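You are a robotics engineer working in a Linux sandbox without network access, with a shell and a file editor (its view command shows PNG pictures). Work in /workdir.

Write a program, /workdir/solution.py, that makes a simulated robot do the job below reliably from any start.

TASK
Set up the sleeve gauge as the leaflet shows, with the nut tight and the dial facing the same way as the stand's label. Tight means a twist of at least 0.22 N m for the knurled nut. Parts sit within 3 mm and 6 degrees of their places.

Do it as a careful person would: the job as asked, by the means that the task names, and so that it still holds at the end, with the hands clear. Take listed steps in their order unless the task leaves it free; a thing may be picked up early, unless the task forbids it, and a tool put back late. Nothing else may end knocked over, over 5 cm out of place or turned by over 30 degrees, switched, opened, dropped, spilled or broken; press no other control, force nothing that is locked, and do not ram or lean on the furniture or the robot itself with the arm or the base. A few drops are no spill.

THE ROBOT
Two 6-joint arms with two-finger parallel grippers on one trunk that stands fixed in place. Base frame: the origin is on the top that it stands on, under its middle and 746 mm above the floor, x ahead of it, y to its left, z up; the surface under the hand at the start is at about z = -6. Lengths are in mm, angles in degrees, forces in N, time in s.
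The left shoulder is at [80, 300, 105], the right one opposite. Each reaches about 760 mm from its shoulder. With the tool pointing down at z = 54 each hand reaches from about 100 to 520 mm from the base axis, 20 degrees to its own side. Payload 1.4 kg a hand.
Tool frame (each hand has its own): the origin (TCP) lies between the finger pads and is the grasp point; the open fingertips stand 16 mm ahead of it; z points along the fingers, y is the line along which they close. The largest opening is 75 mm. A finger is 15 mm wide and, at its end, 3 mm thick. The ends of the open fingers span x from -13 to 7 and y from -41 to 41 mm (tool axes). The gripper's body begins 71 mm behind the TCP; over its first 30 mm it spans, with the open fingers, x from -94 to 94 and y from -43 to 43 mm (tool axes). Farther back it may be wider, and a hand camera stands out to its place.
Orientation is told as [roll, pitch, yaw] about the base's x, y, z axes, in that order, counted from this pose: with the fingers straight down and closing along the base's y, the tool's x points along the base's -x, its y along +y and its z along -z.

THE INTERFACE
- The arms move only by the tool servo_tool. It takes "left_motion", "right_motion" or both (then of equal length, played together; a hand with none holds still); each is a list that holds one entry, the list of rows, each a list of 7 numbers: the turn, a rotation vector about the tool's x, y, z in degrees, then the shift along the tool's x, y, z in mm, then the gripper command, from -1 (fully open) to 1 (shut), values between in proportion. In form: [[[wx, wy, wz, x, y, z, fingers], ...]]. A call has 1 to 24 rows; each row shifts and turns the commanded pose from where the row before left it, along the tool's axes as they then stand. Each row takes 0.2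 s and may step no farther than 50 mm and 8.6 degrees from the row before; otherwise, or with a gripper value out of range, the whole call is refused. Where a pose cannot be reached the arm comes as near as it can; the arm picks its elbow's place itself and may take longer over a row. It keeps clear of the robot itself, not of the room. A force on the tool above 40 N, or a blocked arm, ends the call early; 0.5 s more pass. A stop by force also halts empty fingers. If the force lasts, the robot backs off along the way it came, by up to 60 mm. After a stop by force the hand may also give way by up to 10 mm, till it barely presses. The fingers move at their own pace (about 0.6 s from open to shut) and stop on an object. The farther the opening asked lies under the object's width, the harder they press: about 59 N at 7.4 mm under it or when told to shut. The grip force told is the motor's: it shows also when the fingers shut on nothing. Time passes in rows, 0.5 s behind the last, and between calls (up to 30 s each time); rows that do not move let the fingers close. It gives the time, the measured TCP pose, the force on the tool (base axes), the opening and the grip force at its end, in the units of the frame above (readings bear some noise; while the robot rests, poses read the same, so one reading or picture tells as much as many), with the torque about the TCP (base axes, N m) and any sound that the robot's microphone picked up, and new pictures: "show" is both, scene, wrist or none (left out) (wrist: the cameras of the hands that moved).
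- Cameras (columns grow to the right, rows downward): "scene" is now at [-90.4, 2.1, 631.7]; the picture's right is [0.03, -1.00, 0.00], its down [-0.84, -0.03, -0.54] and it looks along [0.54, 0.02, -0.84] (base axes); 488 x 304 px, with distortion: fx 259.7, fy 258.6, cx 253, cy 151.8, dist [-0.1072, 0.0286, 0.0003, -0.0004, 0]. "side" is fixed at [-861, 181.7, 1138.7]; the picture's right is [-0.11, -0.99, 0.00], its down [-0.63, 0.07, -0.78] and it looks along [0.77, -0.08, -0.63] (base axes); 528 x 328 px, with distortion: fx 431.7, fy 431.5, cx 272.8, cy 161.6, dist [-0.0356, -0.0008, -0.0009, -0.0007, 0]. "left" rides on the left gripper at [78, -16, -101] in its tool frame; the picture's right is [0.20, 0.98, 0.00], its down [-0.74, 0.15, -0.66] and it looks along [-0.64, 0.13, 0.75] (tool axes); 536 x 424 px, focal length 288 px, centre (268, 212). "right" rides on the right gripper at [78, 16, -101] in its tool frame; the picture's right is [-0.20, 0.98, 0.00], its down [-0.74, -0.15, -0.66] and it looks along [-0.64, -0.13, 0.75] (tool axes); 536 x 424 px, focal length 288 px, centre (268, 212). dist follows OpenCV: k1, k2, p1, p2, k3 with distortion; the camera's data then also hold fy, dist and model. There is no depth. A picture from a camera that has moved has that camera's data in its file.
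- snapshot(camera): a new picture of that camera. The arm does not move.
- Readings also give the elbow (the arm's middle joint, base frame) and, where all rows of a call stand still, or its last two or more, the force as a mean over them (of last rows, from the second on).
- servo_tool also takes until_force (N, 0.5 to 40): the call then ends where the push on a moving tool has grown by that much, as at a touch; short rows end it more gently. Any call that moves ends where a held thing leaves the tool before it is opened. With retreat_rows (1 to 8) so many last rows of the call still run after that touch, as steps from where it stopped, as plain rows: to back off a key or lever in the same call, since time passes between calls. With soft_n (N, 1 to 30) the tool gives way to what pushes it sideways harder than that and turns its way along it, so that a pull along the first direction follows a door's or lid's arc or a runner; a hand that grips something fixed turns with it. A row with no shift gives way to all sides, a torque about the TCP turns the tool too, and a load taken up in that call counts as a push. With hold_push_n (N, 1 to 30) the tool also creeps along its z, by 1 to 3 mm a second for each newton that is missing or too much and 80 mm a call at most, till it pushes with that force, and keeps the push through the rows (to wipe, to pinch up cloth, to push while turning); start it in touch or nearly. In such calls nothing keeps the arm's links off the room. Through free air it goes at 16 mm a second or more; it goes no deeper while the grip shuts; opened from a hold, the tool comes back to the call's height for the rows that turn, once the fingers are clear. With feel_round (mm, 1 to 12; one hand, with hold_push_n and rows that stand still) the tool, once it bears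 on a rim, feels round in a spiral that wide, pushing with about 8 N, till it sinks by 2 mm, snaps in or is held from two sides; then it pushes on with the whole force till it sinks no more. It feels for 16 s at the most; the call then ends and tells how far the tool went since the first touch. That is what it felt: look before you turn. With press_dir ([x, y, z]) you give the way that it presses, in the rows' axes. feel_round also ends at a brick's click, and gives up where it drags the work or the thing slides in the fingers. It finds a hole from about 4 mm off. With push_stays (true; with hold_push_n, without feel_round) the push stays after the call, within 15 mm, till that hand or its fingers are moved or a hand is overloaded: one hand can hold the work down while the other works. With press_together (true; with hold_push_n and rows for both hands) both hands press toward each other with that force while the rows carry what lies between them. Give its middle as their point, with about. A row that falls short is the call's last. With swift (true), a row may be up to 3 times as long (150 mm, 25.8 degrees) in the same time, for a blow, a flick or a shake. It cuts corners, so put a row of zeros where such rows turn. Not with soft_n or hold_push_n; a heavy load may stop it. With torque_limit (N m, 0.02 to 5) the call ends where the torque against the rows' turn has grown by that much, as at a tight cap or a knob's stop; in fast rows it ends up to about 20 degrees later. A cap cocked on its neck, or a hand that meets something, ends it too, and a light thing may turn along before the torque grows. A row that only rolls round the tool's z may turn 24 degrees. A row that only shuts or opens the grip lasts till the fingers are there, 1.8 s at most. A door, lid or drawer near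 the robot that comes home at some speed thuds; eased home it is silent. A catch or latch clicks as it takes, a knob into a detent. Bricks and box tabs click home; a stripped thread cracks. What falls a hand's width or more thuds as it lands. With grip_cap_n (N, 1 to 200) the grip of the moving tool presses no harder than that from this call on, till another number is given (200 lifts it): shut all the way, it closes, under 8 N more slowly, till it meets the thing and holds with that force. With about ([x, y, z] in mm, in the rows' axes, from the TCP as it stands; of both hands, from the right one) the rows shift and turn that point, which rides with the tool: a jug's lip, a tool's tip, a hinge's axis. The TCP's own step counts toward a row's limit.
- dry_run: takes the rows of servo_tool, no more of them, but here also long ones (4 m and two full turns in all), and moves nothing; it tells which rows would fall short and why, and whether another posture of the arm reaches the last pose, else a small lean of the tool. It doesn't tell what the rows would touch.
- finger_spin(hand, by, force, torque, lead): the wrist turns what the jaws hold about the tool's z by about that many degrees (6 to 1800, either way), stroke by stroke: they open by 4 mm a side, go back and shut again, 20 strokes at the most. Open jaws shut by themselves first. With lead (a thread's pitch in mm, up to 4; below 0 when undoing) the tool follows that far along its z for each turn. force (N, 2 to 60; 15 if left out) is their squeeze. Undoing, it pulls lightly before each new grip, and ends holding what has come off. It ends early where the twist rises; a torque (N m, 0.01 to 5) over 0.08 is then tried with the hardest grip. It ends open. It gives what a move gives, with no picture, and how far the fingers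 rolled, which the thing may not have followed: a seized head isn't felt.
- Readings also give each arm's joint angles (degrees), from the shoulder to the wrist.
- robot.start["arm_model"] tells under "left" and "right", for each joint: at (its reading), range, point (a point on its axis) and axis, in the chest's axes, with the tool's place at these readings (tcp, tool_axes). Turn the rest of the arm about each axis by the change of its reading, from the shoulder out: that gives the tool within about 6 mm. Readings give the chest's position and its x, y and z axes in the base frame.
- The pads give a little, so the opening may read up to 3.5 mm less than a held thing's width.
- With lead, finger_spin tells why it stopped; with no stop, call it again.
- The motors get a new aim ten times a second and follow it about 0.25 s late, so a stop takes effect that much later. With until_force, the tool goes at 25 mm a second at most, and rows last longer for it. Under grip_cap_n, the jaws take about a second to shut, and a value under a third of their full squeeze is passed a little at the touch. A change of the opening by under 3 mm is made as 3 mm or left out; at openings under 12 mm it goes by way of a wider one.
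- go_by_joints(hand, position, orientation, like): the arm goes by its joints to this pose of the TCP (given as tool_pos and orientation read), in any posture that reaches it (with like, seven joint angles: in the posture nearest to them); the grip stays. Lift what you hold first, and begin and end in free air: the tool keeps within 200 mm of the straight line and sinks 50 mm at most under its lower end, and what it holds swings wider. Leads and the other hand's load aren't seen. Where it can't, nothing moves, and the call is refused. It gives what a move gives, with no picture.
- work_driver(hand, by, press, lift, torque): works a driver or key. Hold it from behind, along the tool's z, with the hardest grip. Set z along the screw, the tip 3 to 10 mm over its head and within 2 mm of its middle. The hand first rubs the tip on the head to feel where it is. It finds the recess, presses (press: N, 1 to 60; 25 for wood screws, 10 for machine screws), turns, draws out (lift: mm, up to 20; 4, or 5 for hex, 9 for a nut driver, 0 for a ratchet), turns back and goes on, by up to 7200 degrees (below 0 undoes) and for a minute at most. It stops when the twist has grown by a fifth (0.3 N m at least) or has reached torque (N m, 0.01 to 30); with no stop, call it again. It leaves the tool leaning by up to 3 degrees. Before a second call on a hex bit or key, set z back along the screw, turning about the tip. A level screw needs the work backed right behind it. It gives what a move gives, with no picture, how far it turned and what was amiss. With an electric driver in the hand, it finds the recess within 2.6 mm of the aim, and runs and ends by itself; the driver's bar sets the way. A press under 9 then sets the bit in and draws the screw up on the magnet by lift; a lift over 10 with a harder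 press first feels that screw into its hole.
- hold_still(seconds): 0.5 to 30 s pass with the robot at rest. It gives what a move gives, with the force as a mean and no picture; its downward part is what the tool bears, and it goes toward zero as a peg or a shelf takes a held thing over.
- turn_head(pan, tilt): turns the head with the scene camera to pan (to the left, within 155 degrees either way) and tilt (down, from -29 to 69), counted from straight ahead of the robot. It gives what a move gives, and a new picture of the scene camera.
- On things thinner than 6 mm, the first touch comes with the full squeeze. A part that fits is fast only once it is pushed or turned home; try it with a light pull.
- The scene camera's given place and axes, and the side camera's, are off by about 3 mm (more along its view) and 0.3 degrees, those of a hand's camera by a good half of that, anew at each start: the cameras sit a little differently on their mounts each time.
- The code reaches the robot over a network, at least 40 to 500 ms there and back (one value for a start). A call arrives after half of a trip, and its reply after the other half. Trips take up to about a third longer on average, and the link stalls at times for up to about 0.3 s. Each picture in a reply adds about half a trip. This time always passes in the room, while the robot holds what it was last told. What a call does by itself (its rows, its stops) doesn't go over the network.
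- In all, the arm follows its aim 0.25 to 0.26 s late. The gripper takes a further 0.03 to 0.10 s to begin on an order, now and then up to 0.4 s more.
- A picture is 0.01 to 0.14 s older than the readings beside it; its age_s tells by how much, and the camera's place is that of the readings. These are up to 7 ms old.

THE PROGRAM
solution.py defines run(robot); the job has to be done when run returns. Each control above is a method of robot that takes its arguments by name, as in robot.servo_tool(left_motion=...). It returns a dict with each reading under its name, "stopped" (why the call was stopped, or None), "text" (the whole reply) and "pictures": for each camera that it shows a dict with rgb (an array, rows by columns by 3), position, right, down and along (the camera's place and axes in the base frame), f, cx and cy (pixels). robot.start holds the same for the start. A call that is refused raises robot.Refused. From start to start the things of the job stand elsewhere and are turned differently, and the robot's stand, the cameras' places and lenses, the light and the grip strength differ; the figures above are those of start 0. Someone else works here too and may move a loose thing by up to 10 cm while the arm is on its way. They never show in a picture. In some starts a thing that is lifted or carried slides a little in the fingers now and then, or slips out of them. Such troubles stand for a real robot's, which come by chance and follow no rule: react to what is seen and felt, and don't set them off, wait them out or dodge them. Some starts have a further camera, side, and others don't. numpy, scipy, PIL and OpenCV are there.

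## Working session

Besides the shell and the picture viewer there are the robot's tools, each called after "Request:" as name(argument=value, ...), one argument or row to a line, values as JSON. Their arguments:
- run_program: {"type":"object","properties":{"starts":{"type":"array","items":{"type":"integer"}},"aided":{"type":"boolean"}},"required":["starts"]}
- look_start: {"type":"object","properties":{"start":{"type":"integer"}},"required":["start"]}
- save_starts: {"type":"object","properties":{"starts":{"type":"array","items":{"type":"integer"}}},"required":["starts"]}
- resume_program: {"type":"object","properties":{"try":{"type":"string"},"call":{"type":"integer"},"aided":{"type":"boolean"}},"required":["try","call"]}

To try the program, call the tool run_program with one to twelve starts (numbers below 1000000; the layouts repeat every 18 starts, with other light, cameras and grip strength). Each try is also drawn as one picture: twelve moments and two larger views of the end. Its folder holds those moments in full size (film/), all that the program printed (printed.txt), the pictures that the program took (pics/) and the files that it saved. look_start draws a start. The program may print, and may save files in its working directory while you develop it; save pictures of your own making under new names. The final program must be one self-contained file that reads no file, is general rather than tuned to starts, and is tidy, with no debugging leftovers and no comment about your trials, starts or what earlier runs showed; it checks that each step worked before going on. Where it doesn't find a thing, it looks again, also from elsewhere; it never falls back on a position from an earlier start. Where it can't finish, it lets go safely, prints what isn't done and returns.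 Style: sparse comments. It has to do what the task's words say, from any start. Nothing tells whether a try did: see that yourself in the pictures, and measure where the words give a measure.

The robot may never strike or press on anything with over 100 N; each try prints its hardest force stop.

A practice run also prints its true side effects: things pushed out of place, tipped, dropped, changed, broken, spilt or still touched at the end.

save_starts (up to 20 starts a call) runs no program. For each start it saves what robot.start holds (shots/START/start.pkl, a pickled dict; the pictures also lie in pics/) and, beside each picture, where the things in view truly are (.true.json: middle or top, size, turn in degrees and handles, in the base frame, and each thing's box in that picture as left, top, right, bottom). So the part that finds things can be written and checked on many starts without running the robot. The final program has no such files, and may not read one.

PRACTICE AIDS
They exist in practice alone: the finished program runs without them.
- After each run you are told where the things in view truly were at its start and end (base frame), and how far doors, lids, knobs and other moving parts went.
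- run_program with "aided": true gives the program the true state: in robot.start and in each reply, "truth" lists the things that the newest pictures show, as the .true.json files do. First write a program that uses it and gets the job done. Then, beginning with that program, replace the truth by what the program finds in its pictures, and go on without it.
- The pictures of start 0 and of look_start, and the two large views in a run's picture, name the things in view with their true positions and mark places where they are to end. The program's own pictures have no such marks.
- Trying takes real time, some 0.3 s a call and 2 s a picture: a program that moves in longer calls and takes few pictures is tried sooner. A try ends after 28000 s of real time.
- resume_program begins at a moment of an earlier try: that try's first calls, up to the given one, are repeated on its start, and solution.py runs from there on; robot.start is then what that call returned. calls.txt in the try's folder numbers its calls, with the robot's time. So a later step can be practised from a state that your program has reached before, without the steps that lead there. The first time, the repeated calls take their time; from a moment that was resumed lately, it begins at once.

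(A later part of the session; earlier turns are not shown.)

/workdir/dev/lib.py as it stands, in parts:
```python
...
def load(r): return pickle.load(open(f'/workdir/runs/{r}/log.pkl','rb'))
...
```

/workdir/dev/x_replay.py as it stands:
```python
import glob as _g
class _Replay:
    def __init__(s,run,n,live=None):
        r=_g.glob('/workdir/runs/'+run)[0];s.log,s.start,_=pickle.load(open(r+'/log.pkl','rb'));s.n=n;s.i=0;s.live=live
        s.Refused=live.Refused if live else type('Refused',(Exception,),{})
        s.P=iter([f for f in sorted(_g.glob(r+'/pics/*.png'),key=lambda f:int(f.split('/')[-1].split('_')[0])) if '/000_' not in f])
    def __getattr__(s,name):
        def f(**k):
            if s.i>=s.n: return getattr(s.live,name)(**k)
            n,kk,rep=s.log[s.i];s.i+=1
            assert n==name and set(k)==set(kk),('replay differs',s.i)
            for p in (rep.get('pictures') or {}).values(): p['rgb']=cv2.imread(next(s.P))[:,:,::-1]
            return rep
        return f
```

```bash
cd /workdir && cat src/c_parts.py src/e_rig.py
```

```text
def stand_shape():
    """Origin on the plate's top, x toward the pin, the label toward -y."""
    shape = box(0, 0, 209.6, 119.5, -20.3, -1.6)
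    shape.edges[:, 12] = 0.15
    for x, y in itertools.product((-93, 93), (-48, 48)):
        shape += prism(circle(5.4, 6), 0, 4).moved(flat((x, y, 0), 30))
    for yaw, (at, half) in zip(every(90), [(22.6, 8), (28.6, 15)] * 2):
        stop = prism([(at, 0), (at + 7.8, 0), (at + 7.8, 6), (at + 1.8, 6), (at, 2.5)], -half, half)
        shape += stop.moved(flat((-50, 0, 0), yaw) @ spin(X, 90))
    shape += lathe((0, 0), (9.9, 0), (9.9, 64.2), (8.2, 66.7), (5.6, 66.7), (5.6, 80.5), (5, 82.2),
                   (0, 82.2)).moved(shift(25, 0, 0))
    return shape + lathe((0, 0), (4.85, 0), (4.85, 67.7), (2.8, 71), (0, 71)).moved(shift(75, 0, 0))


def vee_shape():
    outline = [(-22, -15), (0, -15), (22, -15), (22, 15), (13.9, 15), (0, 1), (-13.9, 15), (-22, 15)]
    return prism(outline, -27.9, 27.9, [[0, 1, 5, 6, 7], [1, 2, 3, 4, 5]]).moved(spin(X, 90))


def sleeve_shape():
    shape = lathe((7.4, -39.9), (10.9, -39.9), (11.57, -39.1), (11.57, 39.1), (10.9, 39.9), (7.4, 39.9),
                  tones=(0, 0, -1, 0, 0, 0))
    shape.edges[abs(shape.edges[:, 2]) < 39.5, 12] = 0
    return shape


def arm_shape():
    ring = circle(17.85, 40)
    shape = prism(np.r_[np.roll(ring, 10, 0)[:21] + X * 50, ring[10:31] - X * 75], -5.8, 5.8)
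    return shape + (hole(0, 10.5, -5.8, 5.8) + hole(50, 5.3, -5.8, 5.8) + hole(-75, 4.6, -5.8, 5.8)).stressed()


def dial_shape():
    """The face looks along z and the stem points along -y."""
    case = lathe((0, -9), (25, -9), (26.7, -6.9), (26.7, 8.3), (24.6, 9), (1.5, 9), (0, 9),
                 tones=(-1, -1, -1, -1, 1, -1, 0))
    stem = lathe((0, 26), (7.9, 26), (7.9, 33), (3.6, 33), (3.6, 48), (1.4, 49.3), (1.4, 54.5), (0, 54.5))
    cap = lathe((0, 27), (2.3, 27), (2.3, 35.3), (0, 35.3))
    return case + (stem.moved(spin(X, 90)) + cap.moved(spin(X, -90))).stressed()


def leaflet_shape():
    """A board that leans back along y; its solids are steps under it."""
    corners = np.array([[-210, -96, 2], [210, -96, 2], [210, 66, 264], [-210, 66, 264]], float)
    face = unit(np.cross(X, corners[2] - corners[1]))
    edges = sum((edge(p, q, -face, face) for p, q in zip(corners, np.roll(corners, -1, 0))), [])
    steps = np.linspace(corners[1], corners[2], 13)
    return Shape(edges, [box(0, (a[1] + 97) / 2, 420, 97 - a[1], a[2], b[2]).solids[0]
                         for a, b in zip(steps, steps[1:])])


STAND, LEAFLET = stand_shape(), leaflet_shape()
HOLDER = (box(-35, 0, 70, 70, 0, 29.8) + box(35, 0, 70, 69.3, 0, 10.5) + hole(-35, 4.4, 0, 29.8)
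          + lathe((0, 10.5), (10, 10.5), (10, 22), (4.5, 22), (4.5, 26), (0, 26)).moved(shift(40, 0, 0)))
REST = box(0, 0, 50, 60, 0, 9) + box(0, 0, 24, 60, 9, 21.5)
PLATE = 22
FINGERTIP = np.array([[7, 0, 16], [-4, 0, 16], [-14, 0, 9], [-31, 0, -12]], float)
PAD = np.array([-0.5, 0, 9])


def grips(across, down, width, depth, middle=(0, 0, 0), cost=0.0, leans=range(-48, 49, 6)):
    """Grasps that close along one direction and reach to a depth past the middle along another."""
    found = []
    for side, lean in itertools.product((1, -1), leans):
        R = turn(across * lean) @ np.c_[np.cross(across * side, down), across * side, down]
        lowest = ((FINGERTIP[:3] - PAD) @ R.T @ down).max()
        found.append((pose(R, middle + down * (depth - lowest) - R @ PAD), width, cost))
    return found


def upended(*turns):
    return np.array([pose(turn(t)) for t in ((0, 0, 0), *turns)])


class Thing:
    """Something on the table; T is its pose once it is known."""

    def __init__(self, name, shape, colour, alike=upended(), rests=upended()):
        self.name, self.shape, self.colour, self.alike = name, shape, colour, alike
        self.rests = [up(-apply(R, shape.corners)[:, 2].min()) @ R for R in rests]
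        self.radius = norm(shape.corners, axis=1).max()
        self.inside = 0.8 * shape.edges[::len(shape.edges) // 60, :3] + 0.2 * shape.edges[:, :3].mean(0)
        self.mark, self.level = Landmark(None), True

    def headings(self, rest):
        """The headings that tell apart for this way of lying."""
        same = ((rest @ self.alike @ inv(rest))[:, 2, 2] > 0.999).sum()
        return np.arange(0, 360 / same, 5 if self.radius > 60 else 10)

    @property
    def T(self):
        return self.mark.T

    @T.setter
    def T(self, T):
        self.mark = Landmark(T)


class Part(Thing):
    """A part of the gauge: it goes in by `entry` to its seat, and is let go `drop` above it."""

    def __init__(self, name, shape, colour, alike, rests, grasps, seat, entry, drop=0.0):
        super().__init__(name, shape, colour, alike, rests)
        self.grasps, self.widths, self.costs = map(np.array, zip(*grasps))
        self.seat, self.entry, self.drop = seat, entry, drop
        self.round, self.origins = len(alike) > 4, []


def catalogue():
    """The parts in the leaflet's order."""
    round_ = spin(Z, every(10))
    reversible = np.r_[round_, round_ @ spin(X, 180)]
    sideways = [X * 90, X * -90, Y * 90, Y * -90]
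    vee = Part('vee block', vee_shape(), 'steel', upended(Z * 180), upended(X * 90, Y * 90, X * 180),
               grips(X, -Z, 44, 4) + grips(X, -Z, 44, 7, cost=2, leans=every(15))
               + grips(Y, -Z, 56, 13, cost=3, leans=every(15)) + grips(Y, -Z, 56, 7, X * 14, 4, every(15)),
               shift(-50, 0, 15), 6)
    sleeve = Part('sleeve', sleeve_shape(), 'black', reversible, upended(X * 90)[::-1],
                  grips(X, Y, 24, 3.2, leans=range(-66, 67, 6)), shift(-50, 0, 33) @ spin(X, 90), 6, 3)
    spacer = Part('spacer', tube(10.5, 16.3, -27.1, 26.9), 'brass', reversible, upended(sideways[0]),
                  grips(X, -Z, 34, -3) + grips(X, -Z, 34, -3, cost=1, leans=(-60, -54, 54, 60)),
                  shift(25, 0, 27.5), 82)
    arm = Part('gauge arm', arm_shape(), 'red', upended(X * 180), upended(),
               sum((grips(Y, -Z, 36, 3, X * x, cost) for x, cost in ((5, 0), (-15, 0.5), (25, 1.5), (-40, 3))), []),
               shift(25, 0, 61), 27)
    washer = Part('washer', tube(6.6, 15.5, -2.6, 2.2), 'steel', reversible, upended(),
                  grips(X, -Z, 32, 4) + grips(X, -Z, 32, 1.8, cost=1), shift(25, 0, 70), 15, 2)
    nut = Part('nut', lathe((6.25, -9), (11, -9), (11, -4.8), (17.65, -4.8), (17.65, 8.5), (6.25, 8.5)), 'black', round_,
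               upended(X * 180, X * 90), grips(X, -Z, 36, 4) + grips(X, Y, 36, 6, cost=2) + grips(X, Z, 36, 6, cost=2), shift(25, 0, 82), 9)
    rim = sum((grips(turn(Z * a) @ X, down, 54, 6, cost=abs(a) / 12, leans=range(-42, 43, 6))
               for a in (0, -35, 35) for down in (Z, -Z)), [])
    dial = Part('dial', dial_shape(), 'dial', upended(), upended(Y * 180),
                rim + grips(Z, -Y, 18, 0, leans=range(-45, 46, 9)), shift(-50, 0, 100) @ spin(X, 90), 22)
    sleeve.rests.insert(0, up(29) @ spin(X, 90))
    washer.rests.insert(0, up(25))
    return [vee, sleeve, spacer, arm, washer, nut, dial]


# ------------------------------------------------------------ robot models

def mirrored(points, opening):
    points = np.array(points, float)
    points[:, 1] += opening / 2
    other = points.copy()
    other[:, 1] *= -1
    return [points, other]


def finger_outline():
    """What a hand camera sees of its open fingers."""
    a, b = mirrored([(-48.7, 2.2, -33.2), (-31.3, 1.2, -12.2), (-13, 0.3, 8.8), (-4.1, 0, 15.8), (6.1, 0, 15.8),
                     (6.1, 2.8, 15.8), (6.4, 5.05, 2.2), (6.4, 7.45, -11.2), (6.4, 15.4, -30.2)], 75)
    return Shape(sum((edge(p, q, -Z, Z, 0, -1) for line in (a, b[::-1]) for p, q in zip(line, line[1:])), []), [])


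def hand_solids(opening):
    tip = [(7, 0, 16), (7, 2.8, 16), (-4, 0, 16), (-4, 2.8, 16), (-13, 0, 9), (-13, 4, 9)]
    knee = [(7, 1, -11), (7, 7.5, -11), (-31, 1, -11), (-31, 7.5, -11)]
    root = [(x, y, z) for x, z in ((7, -52), (-62, -52), (7, -70), (-90, -70)) for y in (3, 24)]
    return mirrored(tip + knee, opening) + mirrored(knee + root, opening) + box(-44, 0, 102, 90, -101, -61).solids


def hand_balls(opening, out):
    """Balls (x, y, z, radius) that fill the hand, the six at the fingertips first."""
    tips = [(5.5, 1.5, 14.5, 1.5), (-3, 1.5, 14.5, 1.5), (-12, 1.5, 8, 1.5)]
    finger = [(x, y, z, r) for xs, y, z, r in (((4, -7, -17), 2.5, 1, 3.5), ((3, -11, -25), 4, -11, 6),
                                               ((0, -18, -36), 8, -28, 10), ((-3, -25, -47), 12, -46, 14),
                                               ((-4, -28, -52, -80), 13, -68, 17)) for x in xs]
    body = [(x, y, -82, 26) for x in (-12, -44, -76) for y in (-26, 0, 26)]
    body += [(-44, 0, -120, 42), (-44, 0, -166, 50)]
    camera = [(78, -16 * out, -106, 29), (50, -10 * out, -118, 20), (20, 0, -120, 20)]
    return np.vstack(mirrored(tips, opening) + mirrored(finger, opening) + [body, camera])


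FINGERS = finger_outline()
LINK_BALLS = {1: [(0, 0, z, 48) for z in range(44, 265, 44)],
              2: [(x, 0, 60, 48) for x in range(45, 246, 40)], 3: [(0, 0, -40, 50)]}
MAST = [tube(0, radius, 0, top).solids[0] + X * x for radius, top, x in ((58, 75, -40), (30, 230, -52), (30, 400, -85))]


# ------------------------------------------------------------- calibration

class Linkage:
    """One arm's kinematics with the errors that its readings do not show."""

    OFFSET, SHIFT, SAG, PLAY = slice(0, 6), slice(6, 9), slice(9, 15), 15
    LEAN, HEIGHT, MOUNT = slice(16, 18), 18, slice(19, 25)
    SPREAD = np.r_[1, 1, 1, 3, 2, 3, [30] * 3, 0.01, 0.1, 0.15, 0.3, 0.3, 0.1, 0.1, 0.3, 0.5, 7, [0.25] * 3, [2] * 3]
    WORKING = np.array([0, 25, -10, -15, 0, 0.0])

    def __init__(self, hand, start):
        model = start['arm_model'][hand]
        self.hand, self.out = hand, 1 if hand == 'left' else -1
        self.base = pose(p=np.r_[model['point'][0][:2], 0] + start['chest position'])
        self.sign = np.array([-self.out, 1, 1, 1, self.out, self.out])
        self.limits = np.sort((np.array(model['range'])[REAL_JOINTS].T - ZERO) * self.sign, 0)
        self.mount = inv(self.reported(start)) @ camera_pose(start['pictures'][hand])
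        self.expected, self.spread = np.zeros(len(self.SPREAD)), self.SPREAD.copy()
        self.expected[[self.SAG.start + 4, self.PLAY, self.HEIGHT]] = 0.5, -0.1, 4
        self.error = self.expected.copy()

    def reported(self, reply):
        roll, pitch, yaw = reply[f'{self.hand}_orientation']
        return pose(turn(Z * yaw) @ turn(Y * pitch) @ turn(X * roll) @ DOWN, reply[f'{self.hand}_tool_pos'])

    @property
    def footing(self):
        return nudge(self.base, np.r_[self.error[self.LEAN], 0, 0, 0, self.error[self.HEIGHT]])

    @property
    def camera(self):
        return nudge(self.mount, self.error[self.MOUNT])

    @property
    def prior(self):
        """Precision of the expected errors; offsets and shift nearly cancel at the fingertips."""
        frames = chain(self.base, self.WORKING)
        tip = self.influence(frames, 0, 0, frames[-1][:3, 3])[3:]
        tip[:, self.SHIFT.stop:] = 0
        return np.diag(self.spread ** -2.0) + tip.T @ tip / 16

    def check_mount(self, picture):
        """Finds how the camera sits from the outline of the open fingers."""
        view = View(picture)
        view.T = self.mount
        fit = Fit([view], FINGERS, np.eye(4), [0.1, 0.1, 0.1, 2, 2, 2], reach=14)
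        if fit.score > 0.5:
            self.error[self.MOUNT] = self.expected[self.MOUNT] = gap(self.mount, inv(fit.T) @ self.mount)
            self.spread[self.MOUNT] = 0.15, 0.15, 0.15, 0.4, 0.3, 0.5

    def levers(self, q):
        """The hand's lever about each joint, in decimetres."""
        *joints, tool = chain(self.base, q)
        hand = (tool @ [-44, 0, -90, 1])[..., :3]
        return np.stack([np.cross(hand - F[..., :3, 3], F[..., :3, :3] @ axis)[..., 2]
                         for F, axis in zip(joints, AXES)], -1) / 100

    def slack(self, q, side):
        return self.error[self.OFFSET] + self.error[self.SAG] * self.levers(q) + np.eye(6)[0] * side * self.error[self.PLAY]

    def share(self, frames):
        """How much of the shift holds: it fades where it would bend the elbow by over ten degrees."""
        upper, fore = ((frames[k + 1] - frames[k])[..., :3, 3] for k in (1, 2))
        bend = np.degrees(abs((upper + fore) @ self.error[self.SHIFT]) / norm(np.cross(upper, fore), axis=-1))
        return 10 / np.fmax(bend, 10)[..., None]

    def frames(self, q, side=0):
        frames = chain(self.footing, q + self.slack(q, side))
        return pose(p=self.share(frames) * self.error[self.SHIFT]) @ frames

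    def rough_joints(self, tool):
        return joints_for(pose(p=self.error[self.SHIFT]) @ self.footing, tool) - self.error[self.OFFSET]

    def joints(self, tool, side=0):
        share = 1
        for _ in range(6):
            q = joints_for(self.footing, pose(p=-share * self.error[self.SHIFT]) @ tool)
            share, before = self.share(chain(self.base, q)), share
            if np.allclose(share, before, atol=0.003):
                break
        return q - self.slack(q - self.error[self.OFFSET], side)

    def room(self, q):
        """Degrees left to the nearest joint limit."""
        return np.nan_to_num(np.minimum(q - self.limits[0], self.limits[1] - q).min(-1), nan=-99)

    def influence(self, frames, levers, side, point):
        """How each error nudges a pose at this point that rides with the camera."""
        def about(axes, origins):
            return np.c_[axes, np.radians(np.cross(axes, point - origins))].T
        tool = frames[-1]
        joints = about([F[:3, :3] @ axis for F, axis in zip(frames, AXES)], np.array(frames)[:6, :3, 3])
        slide, share = np.eye(6)[:, 3:], self.share(frames)
        lost = np.outer(self.error[self.SHIFT], (frames[3] - frames[1])[:3, 3])
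        kept = np.eye(3) if share == 1 else share * (np.eye(3) - lost / lost.trace())
        return np.c_[joints, slide @ kept, joints * levers, joints[:, 0] * side,
                     about([X, Y], self.base[:3, 3]), slide[:, 2],
                     about(tool[:3, :3].T, (tool @ self.mount)[:3, 3]), slide @ tool[:3, :3]]


class Landmark:
    """Something that rests at a known height and tilt; its place and heading are estimated."""

    def __init__(self, T):
        self.T = T


class Calibration:
    """Estimates the arms' errors and the landmarks' places from all sightings so far."""

    FREE = np.eye(6)[:, 2:5]
    NOISE = np.diag([0.2, 0.2, 0.12, 0.35, 0.35, 0.35]) ** 2

    def __init__(self, arms):
        self.arms, self.sightings = arms, []

    def add(self, view, landmark, fit):
        self.sightings.append((view.arm, view.q, view.side, view.arm.levers(view.q), landmark,
                               inv(view.T) @ fit.T, inv(fit.doubt(view) + self.NOISE)))

    def solve(self, rounds=2):
        marks = list(dict.fromkeys(s[4] for s in self.sightings))
        n = len(Linkage.SPREAD)
        slots = {arm: n * i + np.arange(n) for i, arm in enumerate(self.arms)}
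        slots.update({mark: 2 * n + 3 * i + np.arange(3) for i, mark in enumerate(marks)})
        for _ in range(rounds):
            H = block_diag(*[arm.prior for arm in self.arms], *[np.diag([0.01, 1e-4, 1e-4])] * len(marks))
            pull = np.zeros(len(H))
            pull[:2 * n] = np.concatenate([arm.prior @ (arm.expected - arm.error) for arm in self.arms])
            heights = [Linkage.HEIGHT, n + Linkage.HEIGHT]
            H[np.ix_(heights, heights)] += [[1e4, -1e4], [-1e4, 1e4]]
            for arm, q, side, levers, mark, local, weight in self.sightings:
                frames = arm.frames(q, side)
                seen = frames[-1] @ arm.camera @ local
                miss = gap(seen, mark.T)
                J = np.c_[arm.influence(frames, levers, side, seen[:3, 3]), -self.FREE]
                JW = J.T @ weight / (1 + miss @ weight @ miss / 12) ** 0.7
                slot = np.r_[slots[arm], slots[mark]]
                H[np.ix_(slot, slot)] += JW @ J
                pull[slot] += JW @ miss
            step = np.linalg.solve(H, pull)
            for arm in self.arms:
                arm.error += step[slots[arm]]
            for mark in marks:
                mark.T = nudge(mark.T, self.FREE @ step[slots[mark]])
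```

```bash
cd /workdir && cat dev/b dev/n dev/rp.py dev/j.py; ls dev; cat dev/x_log.py 2>/dev/null | head -80; python dev/j.py 021
```

```text
cat /workdir/src/*.py /workdir/dev/x_log.py ${1:+/workdir/dev/$1.py} > /workdir/solution.py
grep -v -E "match|~" /workdir/runs/$1/notes.txt | sed "s/  */ /g; s/\[ /[/g; s/ \]/]/g; s/\. / /g; s/-0\([] ]\)/0\1/g" | cut -c1-150
"offline replay helper: job=replay(run,ncalls) runs the run's own solution.py"
import sys,glob,os
def replay(run,n,src=None,patch=''):
    r=glob.glob('/workdir/runs/'+run)[0];G={};os.makedirs('/tmp/rp%d'%os.getpid(),exist_ok=True);os.chdir('/tmp/rp%d'%os.getpid())
    code=open(src or r+'/solution.py').read().split('import glob as _g')[0]
    exec(compile(code+open('/workdir/dev/x_replay.py').read()+patch,'sol','exec'),G)
    class Done(BaseException): pass
    class Live:
        Refused=type('Refused',(Exception,),{})
        def __getattr__(s,k): raise Done
    init=G['Scene'].__init__
    def I(s,robot): G['job']=s;init(s,robot)
    G['Scene'].__init__=I
    R=G['_Replay'](run,n,Live());R.n=min(n,len(R.log));G['R']=R
    try: G['run'](R)
    except Done: pass
    G['notes']=open('notes.txt').read();os.chdir('/workdir');return G
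"summary of runs: j.py 018"
import sys,glob,re
for r in sorted(glob.glob(f'/workdir/runs/{sys.argv[1]}*'),key=lambda r:int(r.split('start')[-1])):
    try: L=open(r+'/notes.txt').read().split('\n')
    except Exception: print(r,'no notes');continue
    o=[]
    for l in L:
        w=l.split()
        if len(w)<2: continue
        if w[1]=='==': o.append(' |'+w[2][:3]+':')
        elif w[1]=='plan': o.append(('L' if ' left ' in l else 'R')+('' if 'site 1 ' in l else 's'))
        elif w[1]=='BLOCKED': o.append('b')
        elif w[1]=='SETBACK': o.append('!'+w[0].split('/')[1][:-1]+'!')
        elif w[1]=='SHORT': o.append('?')
        elif w[1]=='askew': o.append('a')
        elif w[1]=='strokes': o.append(f'({w[3]},t{w[5]})')
        elif w[1]=='cpu': o.append(' '+w[0]+' cpu'+w[2])
        elif 'SLID' in l: o.append('~')
        elif 'Traceback' in l: o.append(' CRASH')
    print(r.split('_')[-1][5:],''.join(o))
b
bundle.py
c1.py
c10.py
c11.py
c12.py
c13.py
c14.py
c15.py
c2.py
c3.pkl
c3.py
c3_020_start11.pkl
c3_020_start8.pkl
c3_11.pkl
c4.py
c5.py
c6.py
c7.py
c8.py
c9.py
crops.py
d1.py
d2.py
ed.py
f1.py
g1.py
g2.py
g3.py
g4.py
g5.py
g6.py
g7.py
g8.py
guard.npy
j.py
kin0.py
kin1.py
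lag.py
lib.py
mont.py
n
p1.py
p2.py
p3.py
p4.py
p5.py
pp.pkl
pp2.pkl
pp3.pkl
pv.py
rp.py
s1.py
sol_v1.py
st.pkl
st2.pkl
stP.pkl
stand0.py
t1.py
t10.py
t2.py
t3.py
t4.py
t5.py
t6.py
t7.py
t8.py
t9.py
tile.py
tune.py
vl.py
x_arm.py
x_cal.py
x_collect.py
x_collect2.py
x_fric.py
x_grip.py
x_log.py
x_probe.py
x_pulse.py
x_replay.py
x_survey.py
x_t1.py
import pickle,time,traceback
np.set_printoptions(precision=1,suppress=True,linewidth=200)
_N=open('notes.txt','w');_LOG=[];_FITS={};_pics=[0]
def note(*a): print(f'[{len(_LOG)}/{_pics[0]}]',*a,file=_N,flush=True)
class _Rec:
    def __init__(s,r): s.r=r;s.start=r.start;s.Refused=r.Refused
    def __getattr__(s,n):
        def f(**k):
            rep=getattr(s.r,n)(**k);c=dict(rep)
            if rep.get('pictures'): _pics[0]+=1;c['pictures']={h:{a:b for a,b in p.items() if a!='rgb'} for h,p in rep['pictures'].items()}
            _LOG.append((n,k,c))
            if rep.get('stopped'): note('STOP',rep['stopped'])
            if n!='dry_run' and 'short' in rep.get('text',''): note('SHORT',[l for l in rep['text'].split('\n') if 'short' in l])
            return rep
        return f
_fi=Fit.__init__
def _init(s,views,shape,guess,spread,others=(),*a,**k):
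    _fi(s,views,shape,guess,spread,others,*a,**k)
    for v in views:
        if hasattr(v,'n'):
            d=_FITS.setdefault(v.n,{})
            if s.score>d.get(id(shape),(0,))[0]: d[id(shape)]=(s.score,v.trace(shape,s.T,others)[1].astype(np.float32))
Fit.__init__=_init
_hv=HandView.__init__
def _hinit(s,arm): _hv(s,arm);s.n=_pics[0]
HandView.__init__=_hinit
_main=globals().get('run')
def run(robot):
    t=time.process_time()
    try: (globals().get('trial') or _main)(_Rec(robot))
    except Exception: note(traceback.format_exc());print(traceback.format_exc()[-300:])
    note('cpu',round(time.process_time()-t))
    pickle.dump((_LOG,robot.start,_FITS),open('log.pkl','wb'))
def fine(*a): note('~',*a)
3  |vee:L |sle:L |spa:R |gau:RsR |was:R |nut:RR(180,t6.0) |dia:R!78!R [692/90] cpu58
4  |vee:L |sle:L |spa:R |gau:R |was:R |nut:R(180,t6.0) |dia:RsL [660/83] cpu52
8  |vee:RRRLsL!29!aL!34!aL |sle:L |spa:L!55!aL |gau:L |was:R |nut:L(155,t18.0)!90!(155,t18.0)!92!(155,t18.0)!94!(155,t18.0)!96!(155,t18.0)!98!(155,t18.0)!100!(155,t18.0)!102! CRASH [834/102] cpu131
11  |vee:aLs!47!aL |sle:L |spa:LLLLLLLL!70!LLLLLLLL!72!LLLLLLLL!74!LLLLLLLL!76!LLLLLLLL!78!LLLLLLLL!80!LLLLLLLL!82! CRASH [340/82] cpu117
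13  |vee:L |sle:L |spa:L |gau:RLLRRLRR!46!LRLRRRRL?!49!!49!!49!!49!!49!!49! CRASH [291/49] cpu44
14  |vee:R |sle:L |spa:R |gau:R |was:R |nut:R(180,t12.0) |dia:LsL [679/83] cpu51
```

```bash
cd /workdir && dev/n 021_start8 | grep -v -E "sight|stand " | head -90
```

```text
[48/14] leaflet 19.60700086504221 0.5907999732258943 [0 0 -2.4 -14.6 22.4 0.]
[70/20] == vee block
[77/22] plan vee block right grasp 155 site 1 cost 11.6 pick 2.3 put 1.3
[80/22] BARRED [76 45 -40 -9 14 58.] 23 : the arm would meet the other arm; short by 14.0 
[80/22] plan vee block right grasp 155 site 1 cost 13.0 pick 3.8 put 1.3
[81/22] BARRED [76 45 -40 -9 14 58.] 23 : the arm would meet the other arm; short by 14.0 
[81/22] plan vee block right grasp 155 site 1 cost 14.5 pick 5.2 put 1.3
[82/22] BARRED [76 45 -40 -9 14 58.] 23 : the arm would meet the other arm; short by 14.0 
[82/22] plan vee block left grasp 131 site 150 cost 13.7 pick 0.7 put 0.5
[95/24] grasp miss [0.5 0.8 0.1 0.1 0.1 0.2] tilt 16.0
[96/24] width 55.8
[101/25] hold vee block 0.69 n255 [0 0.4 0 -0.1 0 -0.7]
[101/25] off [0.8 2.2 -0.5 -10.3 0 14.4]
[108/25] lowered vee block -0.4 [-2.9 2.9 -0.4] tilt 15.0
[118/27] plan vee block left grasp 7 site 1 cost 4.6 pick 0.1 put 0.5
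[130/29] grasp miss [-0.3 0.8 0 0.2 0.1 -0.8] tilt 5.0
[131/29] width 43.8
[132/29] STOP stopped in row 6 (left hand): the held thing left the tool; the commanded pose is now the measured one
[132/29] SETBACK the left arm stopped in row 6 (left hand): the held thing left the tool; the commanded pose is now the measured one
[147/32] askew vee block [305.9 414.3 39.2] [0.5 -0.9 -0.1] 0.3307968977733564 (np.float64(0.41351898749868893), np.float64(0.41351898749868893))
[147/32] plan vee block left grasp 7 site 1 cost 4.6 pick 0.1 put 0.5
[163/34] grasp miss [-0.4 0.5 -0.2 -0.6 0.2 -0.8] tilt 5.0
[164/34] width 43.8
[165/34] STOP stopped in row 6 (left hand): the held thing left the tool; the commanded pose is now the measured one
[165/34] SETBACK the left arm stopped in row 6 (left hand): the held thing left the tool; the commanded pose is now the measured one
[180/37] askew vee block [300.5 415.4 39.] [0.4 -0.7 -0.5] 0.3169327183482583 (np.float64(0.4096492997660761), np.float64(0.4096492997660761))
[180/37] plan vee block left grasp 7 site 1 cost 4.6 pick 0.1 put 0.5
[192/39] grasp miss [-0.5 0.2 -0.3 -0.1 -0.1 0.4] tilt 5.0
[193/39] width 43.8
[197/40] hold vee block 0.62 n234 [-0.2 0.3 -0.4 0 0.1 -0.3]
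[197/40] off [1.4 1.3 0 -6.6 6.2 0.1]
[204/41] hold vee block 0.65 n238 [-0.3 0.1 -0.1 0.2 0.1 -0.2]
[204/41] off [0.1 -0.2 0.2 -0.3 0.7 3.7]
[212/41] lowered vee block -0.2 [0.2 0.1 -0.2] tilt 6.0
[220/43] seated vee block 0.57 n522 [-0.4 0.4 -0.1 0.1] 0.57 [-0.5 0.1 -0.4 0.3 -0.1 0.2]
[220/43] == sleeve
[227/45] plan sleeve left grasp 33 site 1 cost 7.1 pick 2.4 put 0.7
[242/47] grasp miss [-0.3 0.9 0.1 0.4 -0.1 0.1] tilt 12.0
[243/47] width 23.1
[247/48] hold sleeve 0.71 n128 [0 0.3 0.1 0.7 0.1 0.2]
[247/48] off [0.6 0.3 -0.3 -2.8 4.2 5.7]
[252/49] hold sleeve 0.68 n129 [0 0 0 0 0 0.]
[252/49] off [0.1 0.3 -0.3 0.3 0.3 3.9]
[259/49] lowered sleeve -0.0 [0.7 0 3.] tilt 7.0
[267/51] seated sleeve 0.45 n303 [0.3 0.1 0.4 0.] 0.53 [7 1.5 -0.2 0.2 -0.1 0.4]
[267/51] == spacer
[274/53] plan spacer left grasp 6 site 1 cost 5.3 pick 0.2 put 1.2
[285/55] grasp miss [0.4 0.7 -0.1 0.1 0.1 -0.4] tilt 11.0
[286/55] width 33.3
[287/55] STOP stopped in row 6 (left hand): the held thing left the tool; the commanded pose is now the measured one
[287/55] SETBACK the left arm stopped in row 6 (left hand): the held thing left the tool; the commanded pose is now the measured one
[301/58] askew spacer [312.4 195.6 70.9] [0 -0.3 0.9] 0.21223610274028099 (np.float64(0.23625399701203076), np.float64(0.23625399701203076))
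[301/58] plan spacer left grasp 6 site 1 cost 5.3 pick 0.2 put 1.2
[316/60] grasp miss [0.8 0.6 0.1 -0.1 0.6 -0.4] tilt 11.0
[317/60] width 33.0
[321/61] hold spacer 0.60 n134 [0.1 0.5 0 0.4 -0.1 -0.6]
[321/61] off [0.8 0.6 -0.1 -2.7 4.1 6.1]
[326/62] hold spacer 0.61 n134 [0.2 0.4 0 0.3 -0.1 -0.4]
[326/62] off [-0.1 0.3 0.2 -0.2 -0.4 3.8]
[345/62] lowered spacer -0.4 [-0.8 1.1 -0.4] tilt 10.0
[353/64] seated spacer 0.56 n241 [3.4 -0.5 -0.1 -0.1] 0.63 [0.1 -0.8 -3.2 -0.2 -0.1 -0.8]
[353/64] == gauge arm
[359/66] plan gauge arm left grasp 6 site 1 cost 5.4 pick 0.8 put 0.6
[371/68] grasp miss [0.2 -0.1 -0.2 0.5 -0.2 -0.7] tilt 12.0
[372/68] width 35.7
[376/69] hold gauge arm 0.81 n176 [-0.1 0 -0.2 0.3 -0.1 -0.4]
[376/69] off [0.1 -0.7 0.3 1.8 2.3 9.2]
[383/70] hold gauge arm 0.82 n177 [0 0 0 0.1 0 -0.1]
[383/70] off [-0.7 -0.2 -0.3 -0.2 1 2.8]
[395/70] lowered gauge arm 0.3 [-1 0.9 0.3] tilt 12.0
[403/72] seated gauge arm 0.72 n447 [-0.2 -0.1 -0.1 0.] 0.73 [0.1 1.2 -0.1 -0.1 -0.2 0.2]
[403/72] == washer
[411/74] plan washer right grasp 28 site 1 cost 5.7 pick 0.5 put 1.1
[426/76] grasp miss [-0.5 0.3 0.1 0.4 0.3 0.8] tilt 18.0
[427/76] width 30.6
[431/76] REGAIN [0.3 -0.2 2.6 -1 0.6 0.2]
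[433/77] hold washer 0.63 n90 [0 -0.7 0 -0.2 0.2 -0.4]
[433/77] off [0.9 -1.2 -0.7 7.6 1.1 16.3]
[440/78] hold washer 0.63 n89 [-0.1 -0.7 0 0.1 0.2 -0.4]
[440/78] off [-0.2 -0.6 -0.4 -0.4 1.3 4.]
[446/78] lowered washer -0.4 [0.2 -0.3 1.6] tilt 17.0
[454/80] seated washer 0.60 n153 [5.7 0 0.4 0.1] 0.73 [-5.4 -0.5 -0.2 -0.2 0.5 1.5]
[454/80] == nut
[476/86] plan nut left grasp 6 site 1 cost 4.8 pick 0.5 put 0.3
[491/88] grasp miss [-0.1 0.1 -0.1 0.5 -0.5 -0.] tilt 12.0
[492/88] width 34.8
[496/89] hold nut 0.56 n96 [0 1.4 0 -1.4 0.2 0.5]
[496/89] off [0.2 1 -0.6 -2.7 2.4 7.]
[503/90] hold nut 0.60 n96 [-0.1 1.1 0 -0.7 0.2 1.]
[503/90] off [-0.3 0.8 0.2 0.9 0.1 1.7]
```

```bash
cd /workdir && cat > dev/q.py <<'E'
"q.py RUN from to : compact call list"
import sys,pickle,glob,numpy as np
np.set_printoptions(precision=1,suppress=True,linewidth=200)
L,start,_=pickle.load(open(glob.glob('/workdir/runs/'+sys.argv[1])[0]+'/log.pkl','rb'))
a=list(map(int,sys.argv[2:]))
for lo,hi in zip(a[::2],a[1::2]):
  for i in range(lo-1,hi):
    n,k,c=L[i]
    h='left' if 'left_motion' in k or k.get('hand')=='left' else 'right'
    rows=np.array(k[h+'_motion'][0]) if h+'_motion' in k else np.zeros((1,7))
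    if n=='dry_run': print(i+1,n,c['text'][:100]);continue
    print(i+1,n[:5],h[0],len(rows),rows[:,:6].sum(0),f'g{37.5*(1-rows[-1,6]):.0f}',f"t{c['clock']}",np.array(c[h+'_tool_pos']),'w',c[h+'_gripper_width'],'gf',c[h+'_gripper_force'],'F',np.array(c[h+'_force']),'Mz',c[h+'_moment'][2],(c['stopped'] or '')[:50])
  print()
E
python dev/q.py 021_start8 130 136 163 167 192 195 285 290 316 319 | sed 's/  */ /g'; python - <<'E'
import pickle
L,_,_=pickle.load(open('/workdir/runs/021_start8/log.pkl','rb'))
print(L[131][2]['text'][:1200])
E
```

```text
130 servo l 2 [ 0.9 0.1 -0. 0.5 -2.5 -0.6] g60 t194.9 [307.1 417.1 22.5] w 59.7 gf 0.0 F [0.7 0.1 0.5] Mz 0.01 
131 servo l 3 [ 0. 0. 0. -0. 0. 0.] g0 t196.3 [307.3 416.9 22.4] w 43.8 gf 49.1 F [ 1.8 -0.7 0.8] Mz -0.05 
132 servo l 6 [ 0. -1. -0.1 -4.4 -2.4 -59. ] g0 t197.9 [306.2 414.3 72.2] w 4.8 gf 0.1 F [-0.4 0.4 -1.7] Mz -0.01 stopped in row 6 (left hand): the held thing left 
133 servo l 3 [0. 0. 0. 0. 0. 0.] g0 t199.1 [306.2 414.6 71.9] w 0.0 gf 38.7 F [ 0.1 -0.1 -0.4] Mz -0.02 
134 servo l 1 [0. 0. 0. 0. 0. 0.] g0 t199.9 [306.2 414.6 71.9] w 0.0 gf 38.7 F [ 0.1 0.3 -0.5] Mz 0.0 
135 servo l 3 [0. 0. 0. 0. 0. 0.] g0 t201.1 [306.2 414.6 71.9] w 0.0 gf 38.3 F [ 0.6 -0.3 0.4] Mz 0.01 
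136 servo l 5 [ 0. -0.8 -0.1 -2.4 -1.1 -50.4] g0 t202.7 [305.9 412.4 116.5] w 0.0 gf 38.5 F [-1.1 0.7 -2.5] Mz -0.02 

163 servo l 2 [-0.7 1.3 0. 5.5 2.2 -1. ] g60 t270.4 [301.4 413.8 22.4] w 60.0 gf 0.1 F [-2.2 -0.8 0.2] Mz 0.04 
164 servo l 3 [ 0. 0. 0. -0. 0. 0.] g0 t271.7 [301.4 413.9 22.4] w 43.8 gf 50.4 F [-0.8 -0.3 -0.1] Mz -0.02 
165 servo l 6 [ 0.1 -1.8 -0.3 -7. -1.3 -57.5] g0 t273.7 [301.3 412.8 72.5] w 0.0 gf 36.0 F [-1. -0.3 -1.8] Mz -0.03 stopped in row 6 (left hand): the held thing left 
166 servo l 3 [ 0. 0. 0. 0. 0. -0.] g0 t274.9 [301.4 413. 72.3] w 0.0 gf 36.7 F [-0.4 0. 0. ] Mz 0.02 
167 servo l 1 [ 0. 0. 0. 0. 0. -0.] g0 t275.8 [301.4 413. 72.3] w 0.0 gf 36.2 F [ 0.7 -0.1 -0.7] Mz 0.02 

192 servo l 2 [ 1.1 -0.3 1. 2.3 -2.3 -6.6] g60 t339.8 [298.4 412.1 23.5] w 59.7 gf 0.1 F [ 1.9 0.6 -1.3] Mz 0.03 
193 servo l 3 [ 0. 0. 0. 0. 0. -0.] g0 t341.2 [298.3 412.3 23.4] w 43.8 gf 50.0 F [1.1 0.4 0.6] Mz 0.01 
194 servo l 6 [ -0. -0.8 -0.1 -6.7 -1.4 -53.4] g0 t343.0 [296.2 410. 66. ] w 43.8 gf 50.0 F [-0.5 0.1 -6.9] Mz -0.02 
195 dry_run every row is in reach

285 servo l 1 [-0.1 0.4 -0.2 -0.4 1.3 3. ] g50 t459.9 [322.2 207.6 40.8] w 50.1 gf 0.1 F [-1.1 0.6 -0.3] Mz 0.02 
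286 servo l 3 [0. 0. 0. 0. 0. 0.] g0 t461.5 [322. 207.6 39.9] w 33.3 gf 50.4 F [0.5 0.6 3.1] Mz -0.03 
287 servo l 6 [ -0.4 -0.7 0.1 -9.3 -0.4 -58.6] g0 t463.3 [321. 208.3 90.5] w 0.0 gf 36.9 F [ 0.1 0. -2.3] Mz 0.03 stopped in row 6 (left hand): the held thing left 
288 servo l 3 [ 0. 0. 0. -0. 0. 0.] g0 t464.4 [321. 208.3 90.2] w 0.0 gf 37.0 F [ 0. 0.8 -0.4] Mz 0.02 
289 servo l 1 [ 0. 0. 0. -0. 0. 0.] g0 t465.3 [321. 208.3 90.2] w 0.0 gf 37.2 F [ 0.7 -0.4 1.5] Mz 0.0 
290 servo l 3 [ 0. 0. 0. -0. 0. 0.] g0 t466.5 [321. 208.3 90.2] w 0.0 gf 37.0 F [-0.3 -0.6 0.4] Mz -0.01 

316 servo l 3 [-0.9 -2.1 -0.6 -5.6 1.4 -5. ] g50 t502.6 [312.2 208.5 40.7] w 50.1 gf 0.0 F [ 1.2 -0.4 -0.4] Mz -0.01 
317 servo l 3 [ 0. 0. 0. -0. 0. -0.] g0 t504.0 [312. 208. 41.3] w 33.0 gf 50.1 F [ 0.1 0.5 -0.1] Mz 0.04 
318 servo l 6 [ 0.1 0.2 -0. -6.8 0.4 -53.2] g0 t505.7 [307.7 210.7 87.1] w 33.0 gf 50.4 F [-1.9 0.5 -4.3] Mz -0.02 
319 dry_run every row is in reach

clock: 197.9
left_tool_pos: [306.2, 414.3, 72.2]
left_orientation: [0.9, -2.4, 27.6]
left_force: [-0.4, 0.4, -1.7]
left_moment: [0.01, -0.02, -0.01]
left_gripper_width: 4.8
left_gripper_force: 0.1
left_joint angles: [-24.8, 8.4, 0.0, 107.2, 62.0, 91.0, 2.8]
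left_elbow: [113.0, 324.7, 366.0]
right_tool_pos: [222.2, -298.1, 230.9]
right_orientation: [0.5, -24.6, -0.4]
right_force: [0.5, 0.0, 0.3]
right_moment: [0.03, -0.02, -0.01]
right_gripper_width: 75.0
right_gripper_force: 0.1
right_joint angles: [0.3, -29.9, 0.0, 101.6, 83.7, 89.8, 0.6]
right_elbow: [-52.2, -301.1, 334.0]
left joints allow a turn about the tool's z of: [130.0, -120.0]
chest position: [0.1, -0.1, 105.0]
chest axes: [[1.0, 0.0, 0.0], [0.0, 1.0, 0.0], [0.0, 0.0, 1.0]]
head pan, tilt: [7.9, 63.8]
stopped in row 6 (left hand): the held thing left the tool; the commanded pose is now the measured one
```

```bash
cd /workdir && grep -v -E "match|sight" runs/021_start8/notes.txt | sed "s/  */ /g" | awk -F'[[/]' '$2>=505 && $2<=700' | grep -v "~" | head -40 | cut -c1-140
```

```text
[510/90] lowered nut -0.1 [-0.8 -0.3 -0.1] tilt 11.0
[520/90] strokes left 155 tilt 18.0 first 120
```

```bash
cd /workdir && grep -E "STOP" runs/021_start8/notes.txt | cut -c1-60; python dev/q.py 021_start8 712 730 | sed 's/  */ /g'; python dev/q.py 021_start8 738 748 | sed 's/  */ /g'; ls runs/021_start8; cat runs/021_start8/printed.txt | tail -5
```

```text
[132/29] STOP stopped in row 6 (left hand): the held thing l
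[165/34] STOP stopped in row 6 (left hand): the held thing l
[287/55] STOP stopped in row 6 (left hand): the held thing l
[723/90] STOP stopped in row 4 (left hand): the held thing l
[741/92] STOP stopped in row 4 (left hand): the held thing l
[760/94] STOP stopped in row 4 (left hand): the held thing l
[781/96] STOP stopped in row 4 (left hand): the held thing l
[797/98] STOP stopped in row 4 (left hand): the held thing l
[816/100] STOP stopped in row 4 (left hand): the held thing 
712 servo l 3 [ 0. 0. 0. -0. -0. 0.] g52 t1066.2 [311.2 34.4 111.8] w 51.6 gf 0.2 F [-0.6 0.4 0. ] Mz 0.0 
713 servo l 15 [-25.7 0.9 -72.6 1.7 -3.8 -6.2] g52 t1069.8 [311.2 38. 109.8] w 51.6 gf 0.1 F [ 2.5 -2.8 1. ] Mz -0.02 
714 servo l 15 [-24.8 2.6 -74.6 3.4 -3.4 3.3] g52 t1073.4 [306.8 37.3 109.2] w 51.6 gf 0.1 F [-0.5 1.9 -1.6] Mz -0.03 
715 servo l 3 [ 2.2 -0.3 -0.6 2.9 -1. -8.9] g52 t1074.5 [303.7 33.1 111.5] w 51.6 gf 0.2 F [ 2.1 -2.1 0.7] Mz 0.03 
716 servo l 2 [ 0. -0.6 0.1 -5.8 1.7 0.2] g52 t1075.5 [305.8 35.5 113.6] w 51.6 gf 0.0 F [ 2.6 -3.6 2.6] Mz 0.02 
717 servo l 3 [-0. 1.7 -0.4 2.9 -0.7 1.1] g52 t1076.6 [306.1 35.4 112.5] w 51.6 gf 0.1 F [ 2.3 -1.5 0.1] Mz 0.0 
718 servo l 2 [ 0.4 -0.1 0.9 2.7 -0.6 -0.9] g52 t1077.6 [304.6 34.1 112.8] w 51.6 gf 0.1 F [ 0.1 -0.9 0.2] Mz 0.01 
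719 servo l 3 [ 0. 0. 0. -0. 0. 0.] g28 t1079.5 [304.8 33.9 112.8] w 34.8 gf 49.6 F [0.8 0.3 0.4] Mz 0.04 
720 servo l 4 [ 6. 0.1 18.4 -4.7 2.1 6.8] g28 t1080.8 [308.3 36.1 111.8] w 34.2 gf 46.1 F [ 0.8 -2. 2.5] Mz 0.46 
721 servo l 4 [ 0. 0. 0. 0. 0. -0.] g28 t1082.2 [308.3 36.1 111.7] w 34.2 gf 45.8 F [ 1.2 -2.9 2.8] Mz 0.46 
722 servo l 4 [ 6. -0.1 18.5 -0.6 0.9 0.5] g28 t1083.6 [313.8 35.2 111.5] w 34.8 gf 48.9 F [ 1.5 -3.9 -0.2] Mz 0.08 
723 servo l 4 [ 5.9 -0.1 18.5 -0.7 1.1 0.4] g28 t1085.6 [326.5 24.9 112.8] w 28.5 gf 0.0 F [-0.4 1.2 -0.3] Mz 0.0 stopped in row 4 (left hand): the held thing left 
724 servo l 1 [ 0. 0. 0. 0. 0. -0.] g28 t1086.5 [326.4 24.8 112.8] w 28.5 gf 0.1 F [-0.1 -0.2 -0.4] Mz 0.02 
725 servo l 3 [ 0. 0. 0. 0. 0. -0.] g28 t1087.6 [326.4 24.8 112.8] w 28.5 gf 0.0 F [ 0.2 -0.6 0.1] Mz 0.0 
726 servo l 5 [ -0.2 0.8 0.2 -14.8 1.6 -39.4] g28 t1089.2 [324.7 30.2 153.6] w 28.5 gf 0.0 F [-1.4 1.7 -1.8] Mz 0.02 
727 dry_run every row is in reach
728 servo l 13 [ 10.9 21. -56.2 20.7 15.6 -27.4] g75 t1092.8 [306.6 54.6 175. ] w 75.0 gf 0.1 F [-0.6 0.2 0.7] Mz -0.04 
729 servo l 1 [0. 0. 0. 0. 0. 0.] g75 t1093.6 [306.6 54.6 175. ] w 75.0 gf 0.0 F [ 1. -0.9 1.2] Mz 0.0 
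730 dry_run every row is in reach

738 servo l 3 [0. 0. 0. 0. 0. 0.] g28 t1110.6 [304.3 33.5 121.6] w 34.8 gf 49.0 F [-0.1 0.5 -0.4] Mz 0.12 
739 servo l 4 [ 4.7 1.2 19.3 2. 6.1 5.9] g28 t1112.0 [306.7 35.3 120.7] w 34.2 gf 46.9 F [ 2.1 -2.2 -0.1] Mz 0.11 
740 servo l 4 [ 6. -0.2 18.3 -1.5 1.5 0.8] g28 t1113.4 [312. 34.8 120.1] w 33.6 gf 43.4 F [ 3. -3.2 -0.1] Mz 0.1 
741 servo l 4 [ 6. -0.2 18.4 -0.6 0.8 0.4] g28 t1115.1 [322.2 27.8 122.7] w 27.0 gf 0.2 F [-0.4 0.5 0.1] Mz 0.02 stopped in row 4 (left hand): the held thing left 
742 servo l 1 [ 0. 0. 0. -0. 0. 0.] g28 t1116.0 [322.2 27.7 122.7] w 27.0 gf 0.1 F [-0.2 -0.4 0.3] Mz -0.01 
743 servo l 3 [ 0. 0. 0. -0. 0. 0.] g28 t1117.1 [322.2 27.7 122.7] w 27.0 gf 0.0 F [ 0.6 -0.3 0. ] Mz -0.02 
744 servo l 6 [ -0.2 0.9 0.2 -14.1 2.5 -39.6] g28 t1118.9 [320. 31.7 164.2] w 27.0 gf 0.1 F [-1.4 1.7 -2.1] Mz 0.06 
745 dry_run every row is in reach
746 servo l 12 [ 14.4 22.3 -54.7 25.3 13.7 -15.3] g75 t1122.3 [303.2 54.3 169. ] w 75.0 gf 0.0 F [ 2.4 -1. 2.7] Mz -0.06 
747 servo l 1 [ 0. 0. 0. 0. -0. -0.] g75 t1123.1 [303.2 54.3 168.9] w 75.0 gf 0.1 F [ 1.1 -1.2 0.5] Mz -0.02 
748 dry_run every row is in reach

calls.txt
film
film.png
log.pkl
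notes.txt
pics
printed.txt
solution.py
    ~~~~~~~~~~~^^^^^^
  File "solution.py", line 1722, in install
    raise Setback(f'the {part.name} could not be fitted')
<run_path>.Setback: the nut could not be fitted
```

```bash
cd /workdir && for r in runs/02[01]_start* runs/019*; do if grep -q twist $r/notes.txt; then echo $r; grep twist $r/notes.txt | sed 's/~//' | awk '{print $4}' | sort -n | awk '{a[NR]=$1} END{print "n",NR,"min",a[1],"med",a[int(NR/2)],"p90",a[int(NR*.9)]}'; dev/n $(basename $r) | grep -E "twist|tight" | head -8 | cut -c1-90; fi; done
```

```text
runs/021_start14
n 95 min -0.01 med 0.06 p90 0.09
[557/66] twist 100.0 0.28 [-0.5 0.9 -0.5 0.9 -0.3 -2.2] 56.2
[559/66] twist 120.0 0.82 [-0.7 0.6 -0.2 1.2 -0.2 -5.2] 53.6
[569/66] twist 40.0 0.6 [-1 -0.6 0.5 -0.2 -1.2 -3.7] 56.5
[571/66] tight after 1854.2366278481468
runs/021_start3
n 93 min 0.02 med 0.07 p90 0.1
[587/71] twist 100.0 0.72 [-0.8 0.3 0.5 0.5 -0.3 -4.8] 49.7
[596/71] twist 20.0 0.57 [-0.7 1 -0.7 -0.8 -0.5 -4.] 50.1
[598/71] tight after 1834.7778812278104
runs/021_start4
n 94 min -0.05 med 0.07 p90 0.1
[538/66] twist 80.0 0.32 [-0.7 1.3 -1.1 0.3 -0.2 -2.6] 51.1
[540/66] twist 100.0 0.58 [-0.6 0.9 -0.7 0.9 -0.5 -4.6] 51.8
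[553/66] twist 40.0 0.57 [-1.1 1.4 -1.3 0.2 -0.2 -4.3] 52.1
[555/66] tight after 1832.655041489762
runs/021_start8
n 102 min -0.01 med 0.05 p90 0.09
[721/90] twist 19.375 0.46 [-0.5 -0.6 0.3 -0.3 0 -2.2] 45.8
[834/102] SETBACK the nut does not come tight
```

```bash
cd /workdir && python - <<'E'
import pickle,numpy as np
np.set_printoptions(precision=1,suppress=True,linewidth=200)
for r,lo,hi in (('021_start14',554,573),('021_start4',536,557)):
    L,_,_=pickle.load(open(f'/workdir/runs/{r}/log.pkl','rb'))
    for i in range(lo,hi):
        n,k,c=L[i]
        if n=='dry_run': continue
        print(i+1,len(k['right_motion'][0]),np.array(c['right_tool_pos']),c['right_orientation'][2],c['right_gripper_width'],c['right_moment'][2],[l for l in c['text'].split('\n') if 'sound' in l or 'heard' in l])
    print()
print([ (t['name'],t) for t in L[-1][2].get('truth',[]) if 'nut' in t['name']][:1])
E
```

```text
555 4 [ 311.6 -185.2  116.3] 57.9 34.8 0.01 []
556 4 [ 310.6 -185.8  116.2] 38.1 34.8 0.04 []
557 4 [ 310.2 -185.9  115.9] 19.7 34.6 0.28 []
558 4 [ 311.1 -185.7  115.8] 3.3 34.3 0.89 []
559 4 [ 311.1 -185.7  115.9] 2.9 34.3 0.82 []
560 3 [ 311.1 -184.9  115.9] 3.3 34.3 0.15 []
561 3 [ 311.1 -185.1  115.9] 3.3 52.3 0.05 []
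562 22 [ 312.  -180.2  113.7] 118.2 52.3 -0.03 []
563 3 [ 312.4 -181.4  115.2] 118.4 52.3 0.01 []
564 3 [ 312.4 -181.2  117.1] 118.0 52.3 0.03 []
565 3 [ 313.2 -181.5  115.1] 118.0 52.3 -0.02 []
566 3 [ 313.3 -181.5  115.1] 118.0 34.8 0.03 []
567 4 [ 313.1 -181.   115.1] 99.6 34.6 0.18 []
568 4 [ 314.1 -178.9  115. ] 82.9 34.8 0.69 []
569 4 [ 314.2 -178.7  115.1] 82.2 34.8 0.6 []
570 3 [ 313.6 -176.6  115.4] 82.6 34.8 0.16 []
571 3 [ 313.5 -176.5  115.4] 82.6 51.6 0.01 []
572 5 [ 312.9 -177.4  157.1] 82.3 51.6 0.01 []
573 1 [ 312.9 -177.4  157.1] 82.4 51.6 0.0 []

537 4 [245.  -46.2 114.7] 67.3 34.3 0.47 []
538 4 [244.9 -46.1 114.7] 67.1 34.3 0.32 []
539 4 [245.1 -45.3 114.3] 49.4 35.0 0.68 []
540 4 [245.1 -45.3 114.3] 49.2 35.0 0.58 []
541 3 [244.3 -44.4 114.4] 49.6 35.0 0.09 []
542 3 [244.1 -44.3 114.4] 49.6 52.1 0.01 []
543 19 [242.9 -45.4 111.8] 145.4 52.1 0.04 []
544 2 [244.3 -48.9 116.1] 145.5 52.1 -0.03 []
545 3 [247.3 -44.6 116.1] 145.1 52.1 0.03 []
546 2 [246.1 -46.2 114.5] 145.2 52.1 -0.03 []
547 3 [244.1 -49.2 111.5] 145.1 52.1 -0.01 []
548 5 [246.9 -45.3 115. ] 145.6 52.1 -0.07 []
549 4 [245.2 -48.3 110.9] 145.0 52.1 0.01 []
550 3 [245.3 -48.5 110.8] 144.9 34.6 0.07 []
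551 4 [245.  -47.4 109.7] 126.4 34.6 0.16 []
552 4 [244.1 -45.2 109.2] 109.7 35.0 0.66 []
553 4 [244.1 -45.1 109.2] 109.5 35.0 0.57 []
554 3 [243.5 -44.4 109.3] 109.8 35.0 0.12 []
555 3 [243.4 -44.3 109.3] 109.8 52.1 0.03 []
556 5 [243.3 -43.9 147.4] 109.8 52.1 0.01 []
557 1 [243.3 -43.9 147.5] 109.8 52.1 0.04 []

[('knurled nut', {'name': 'knurled nut', 'centre': [248.0, -49.0, 101.0], 'size': [36.0, 36.0, 18.0], 'yaw': -102.0, 'tilt': 0, 'foot_top_z': [92.0, 110.0]})]
```

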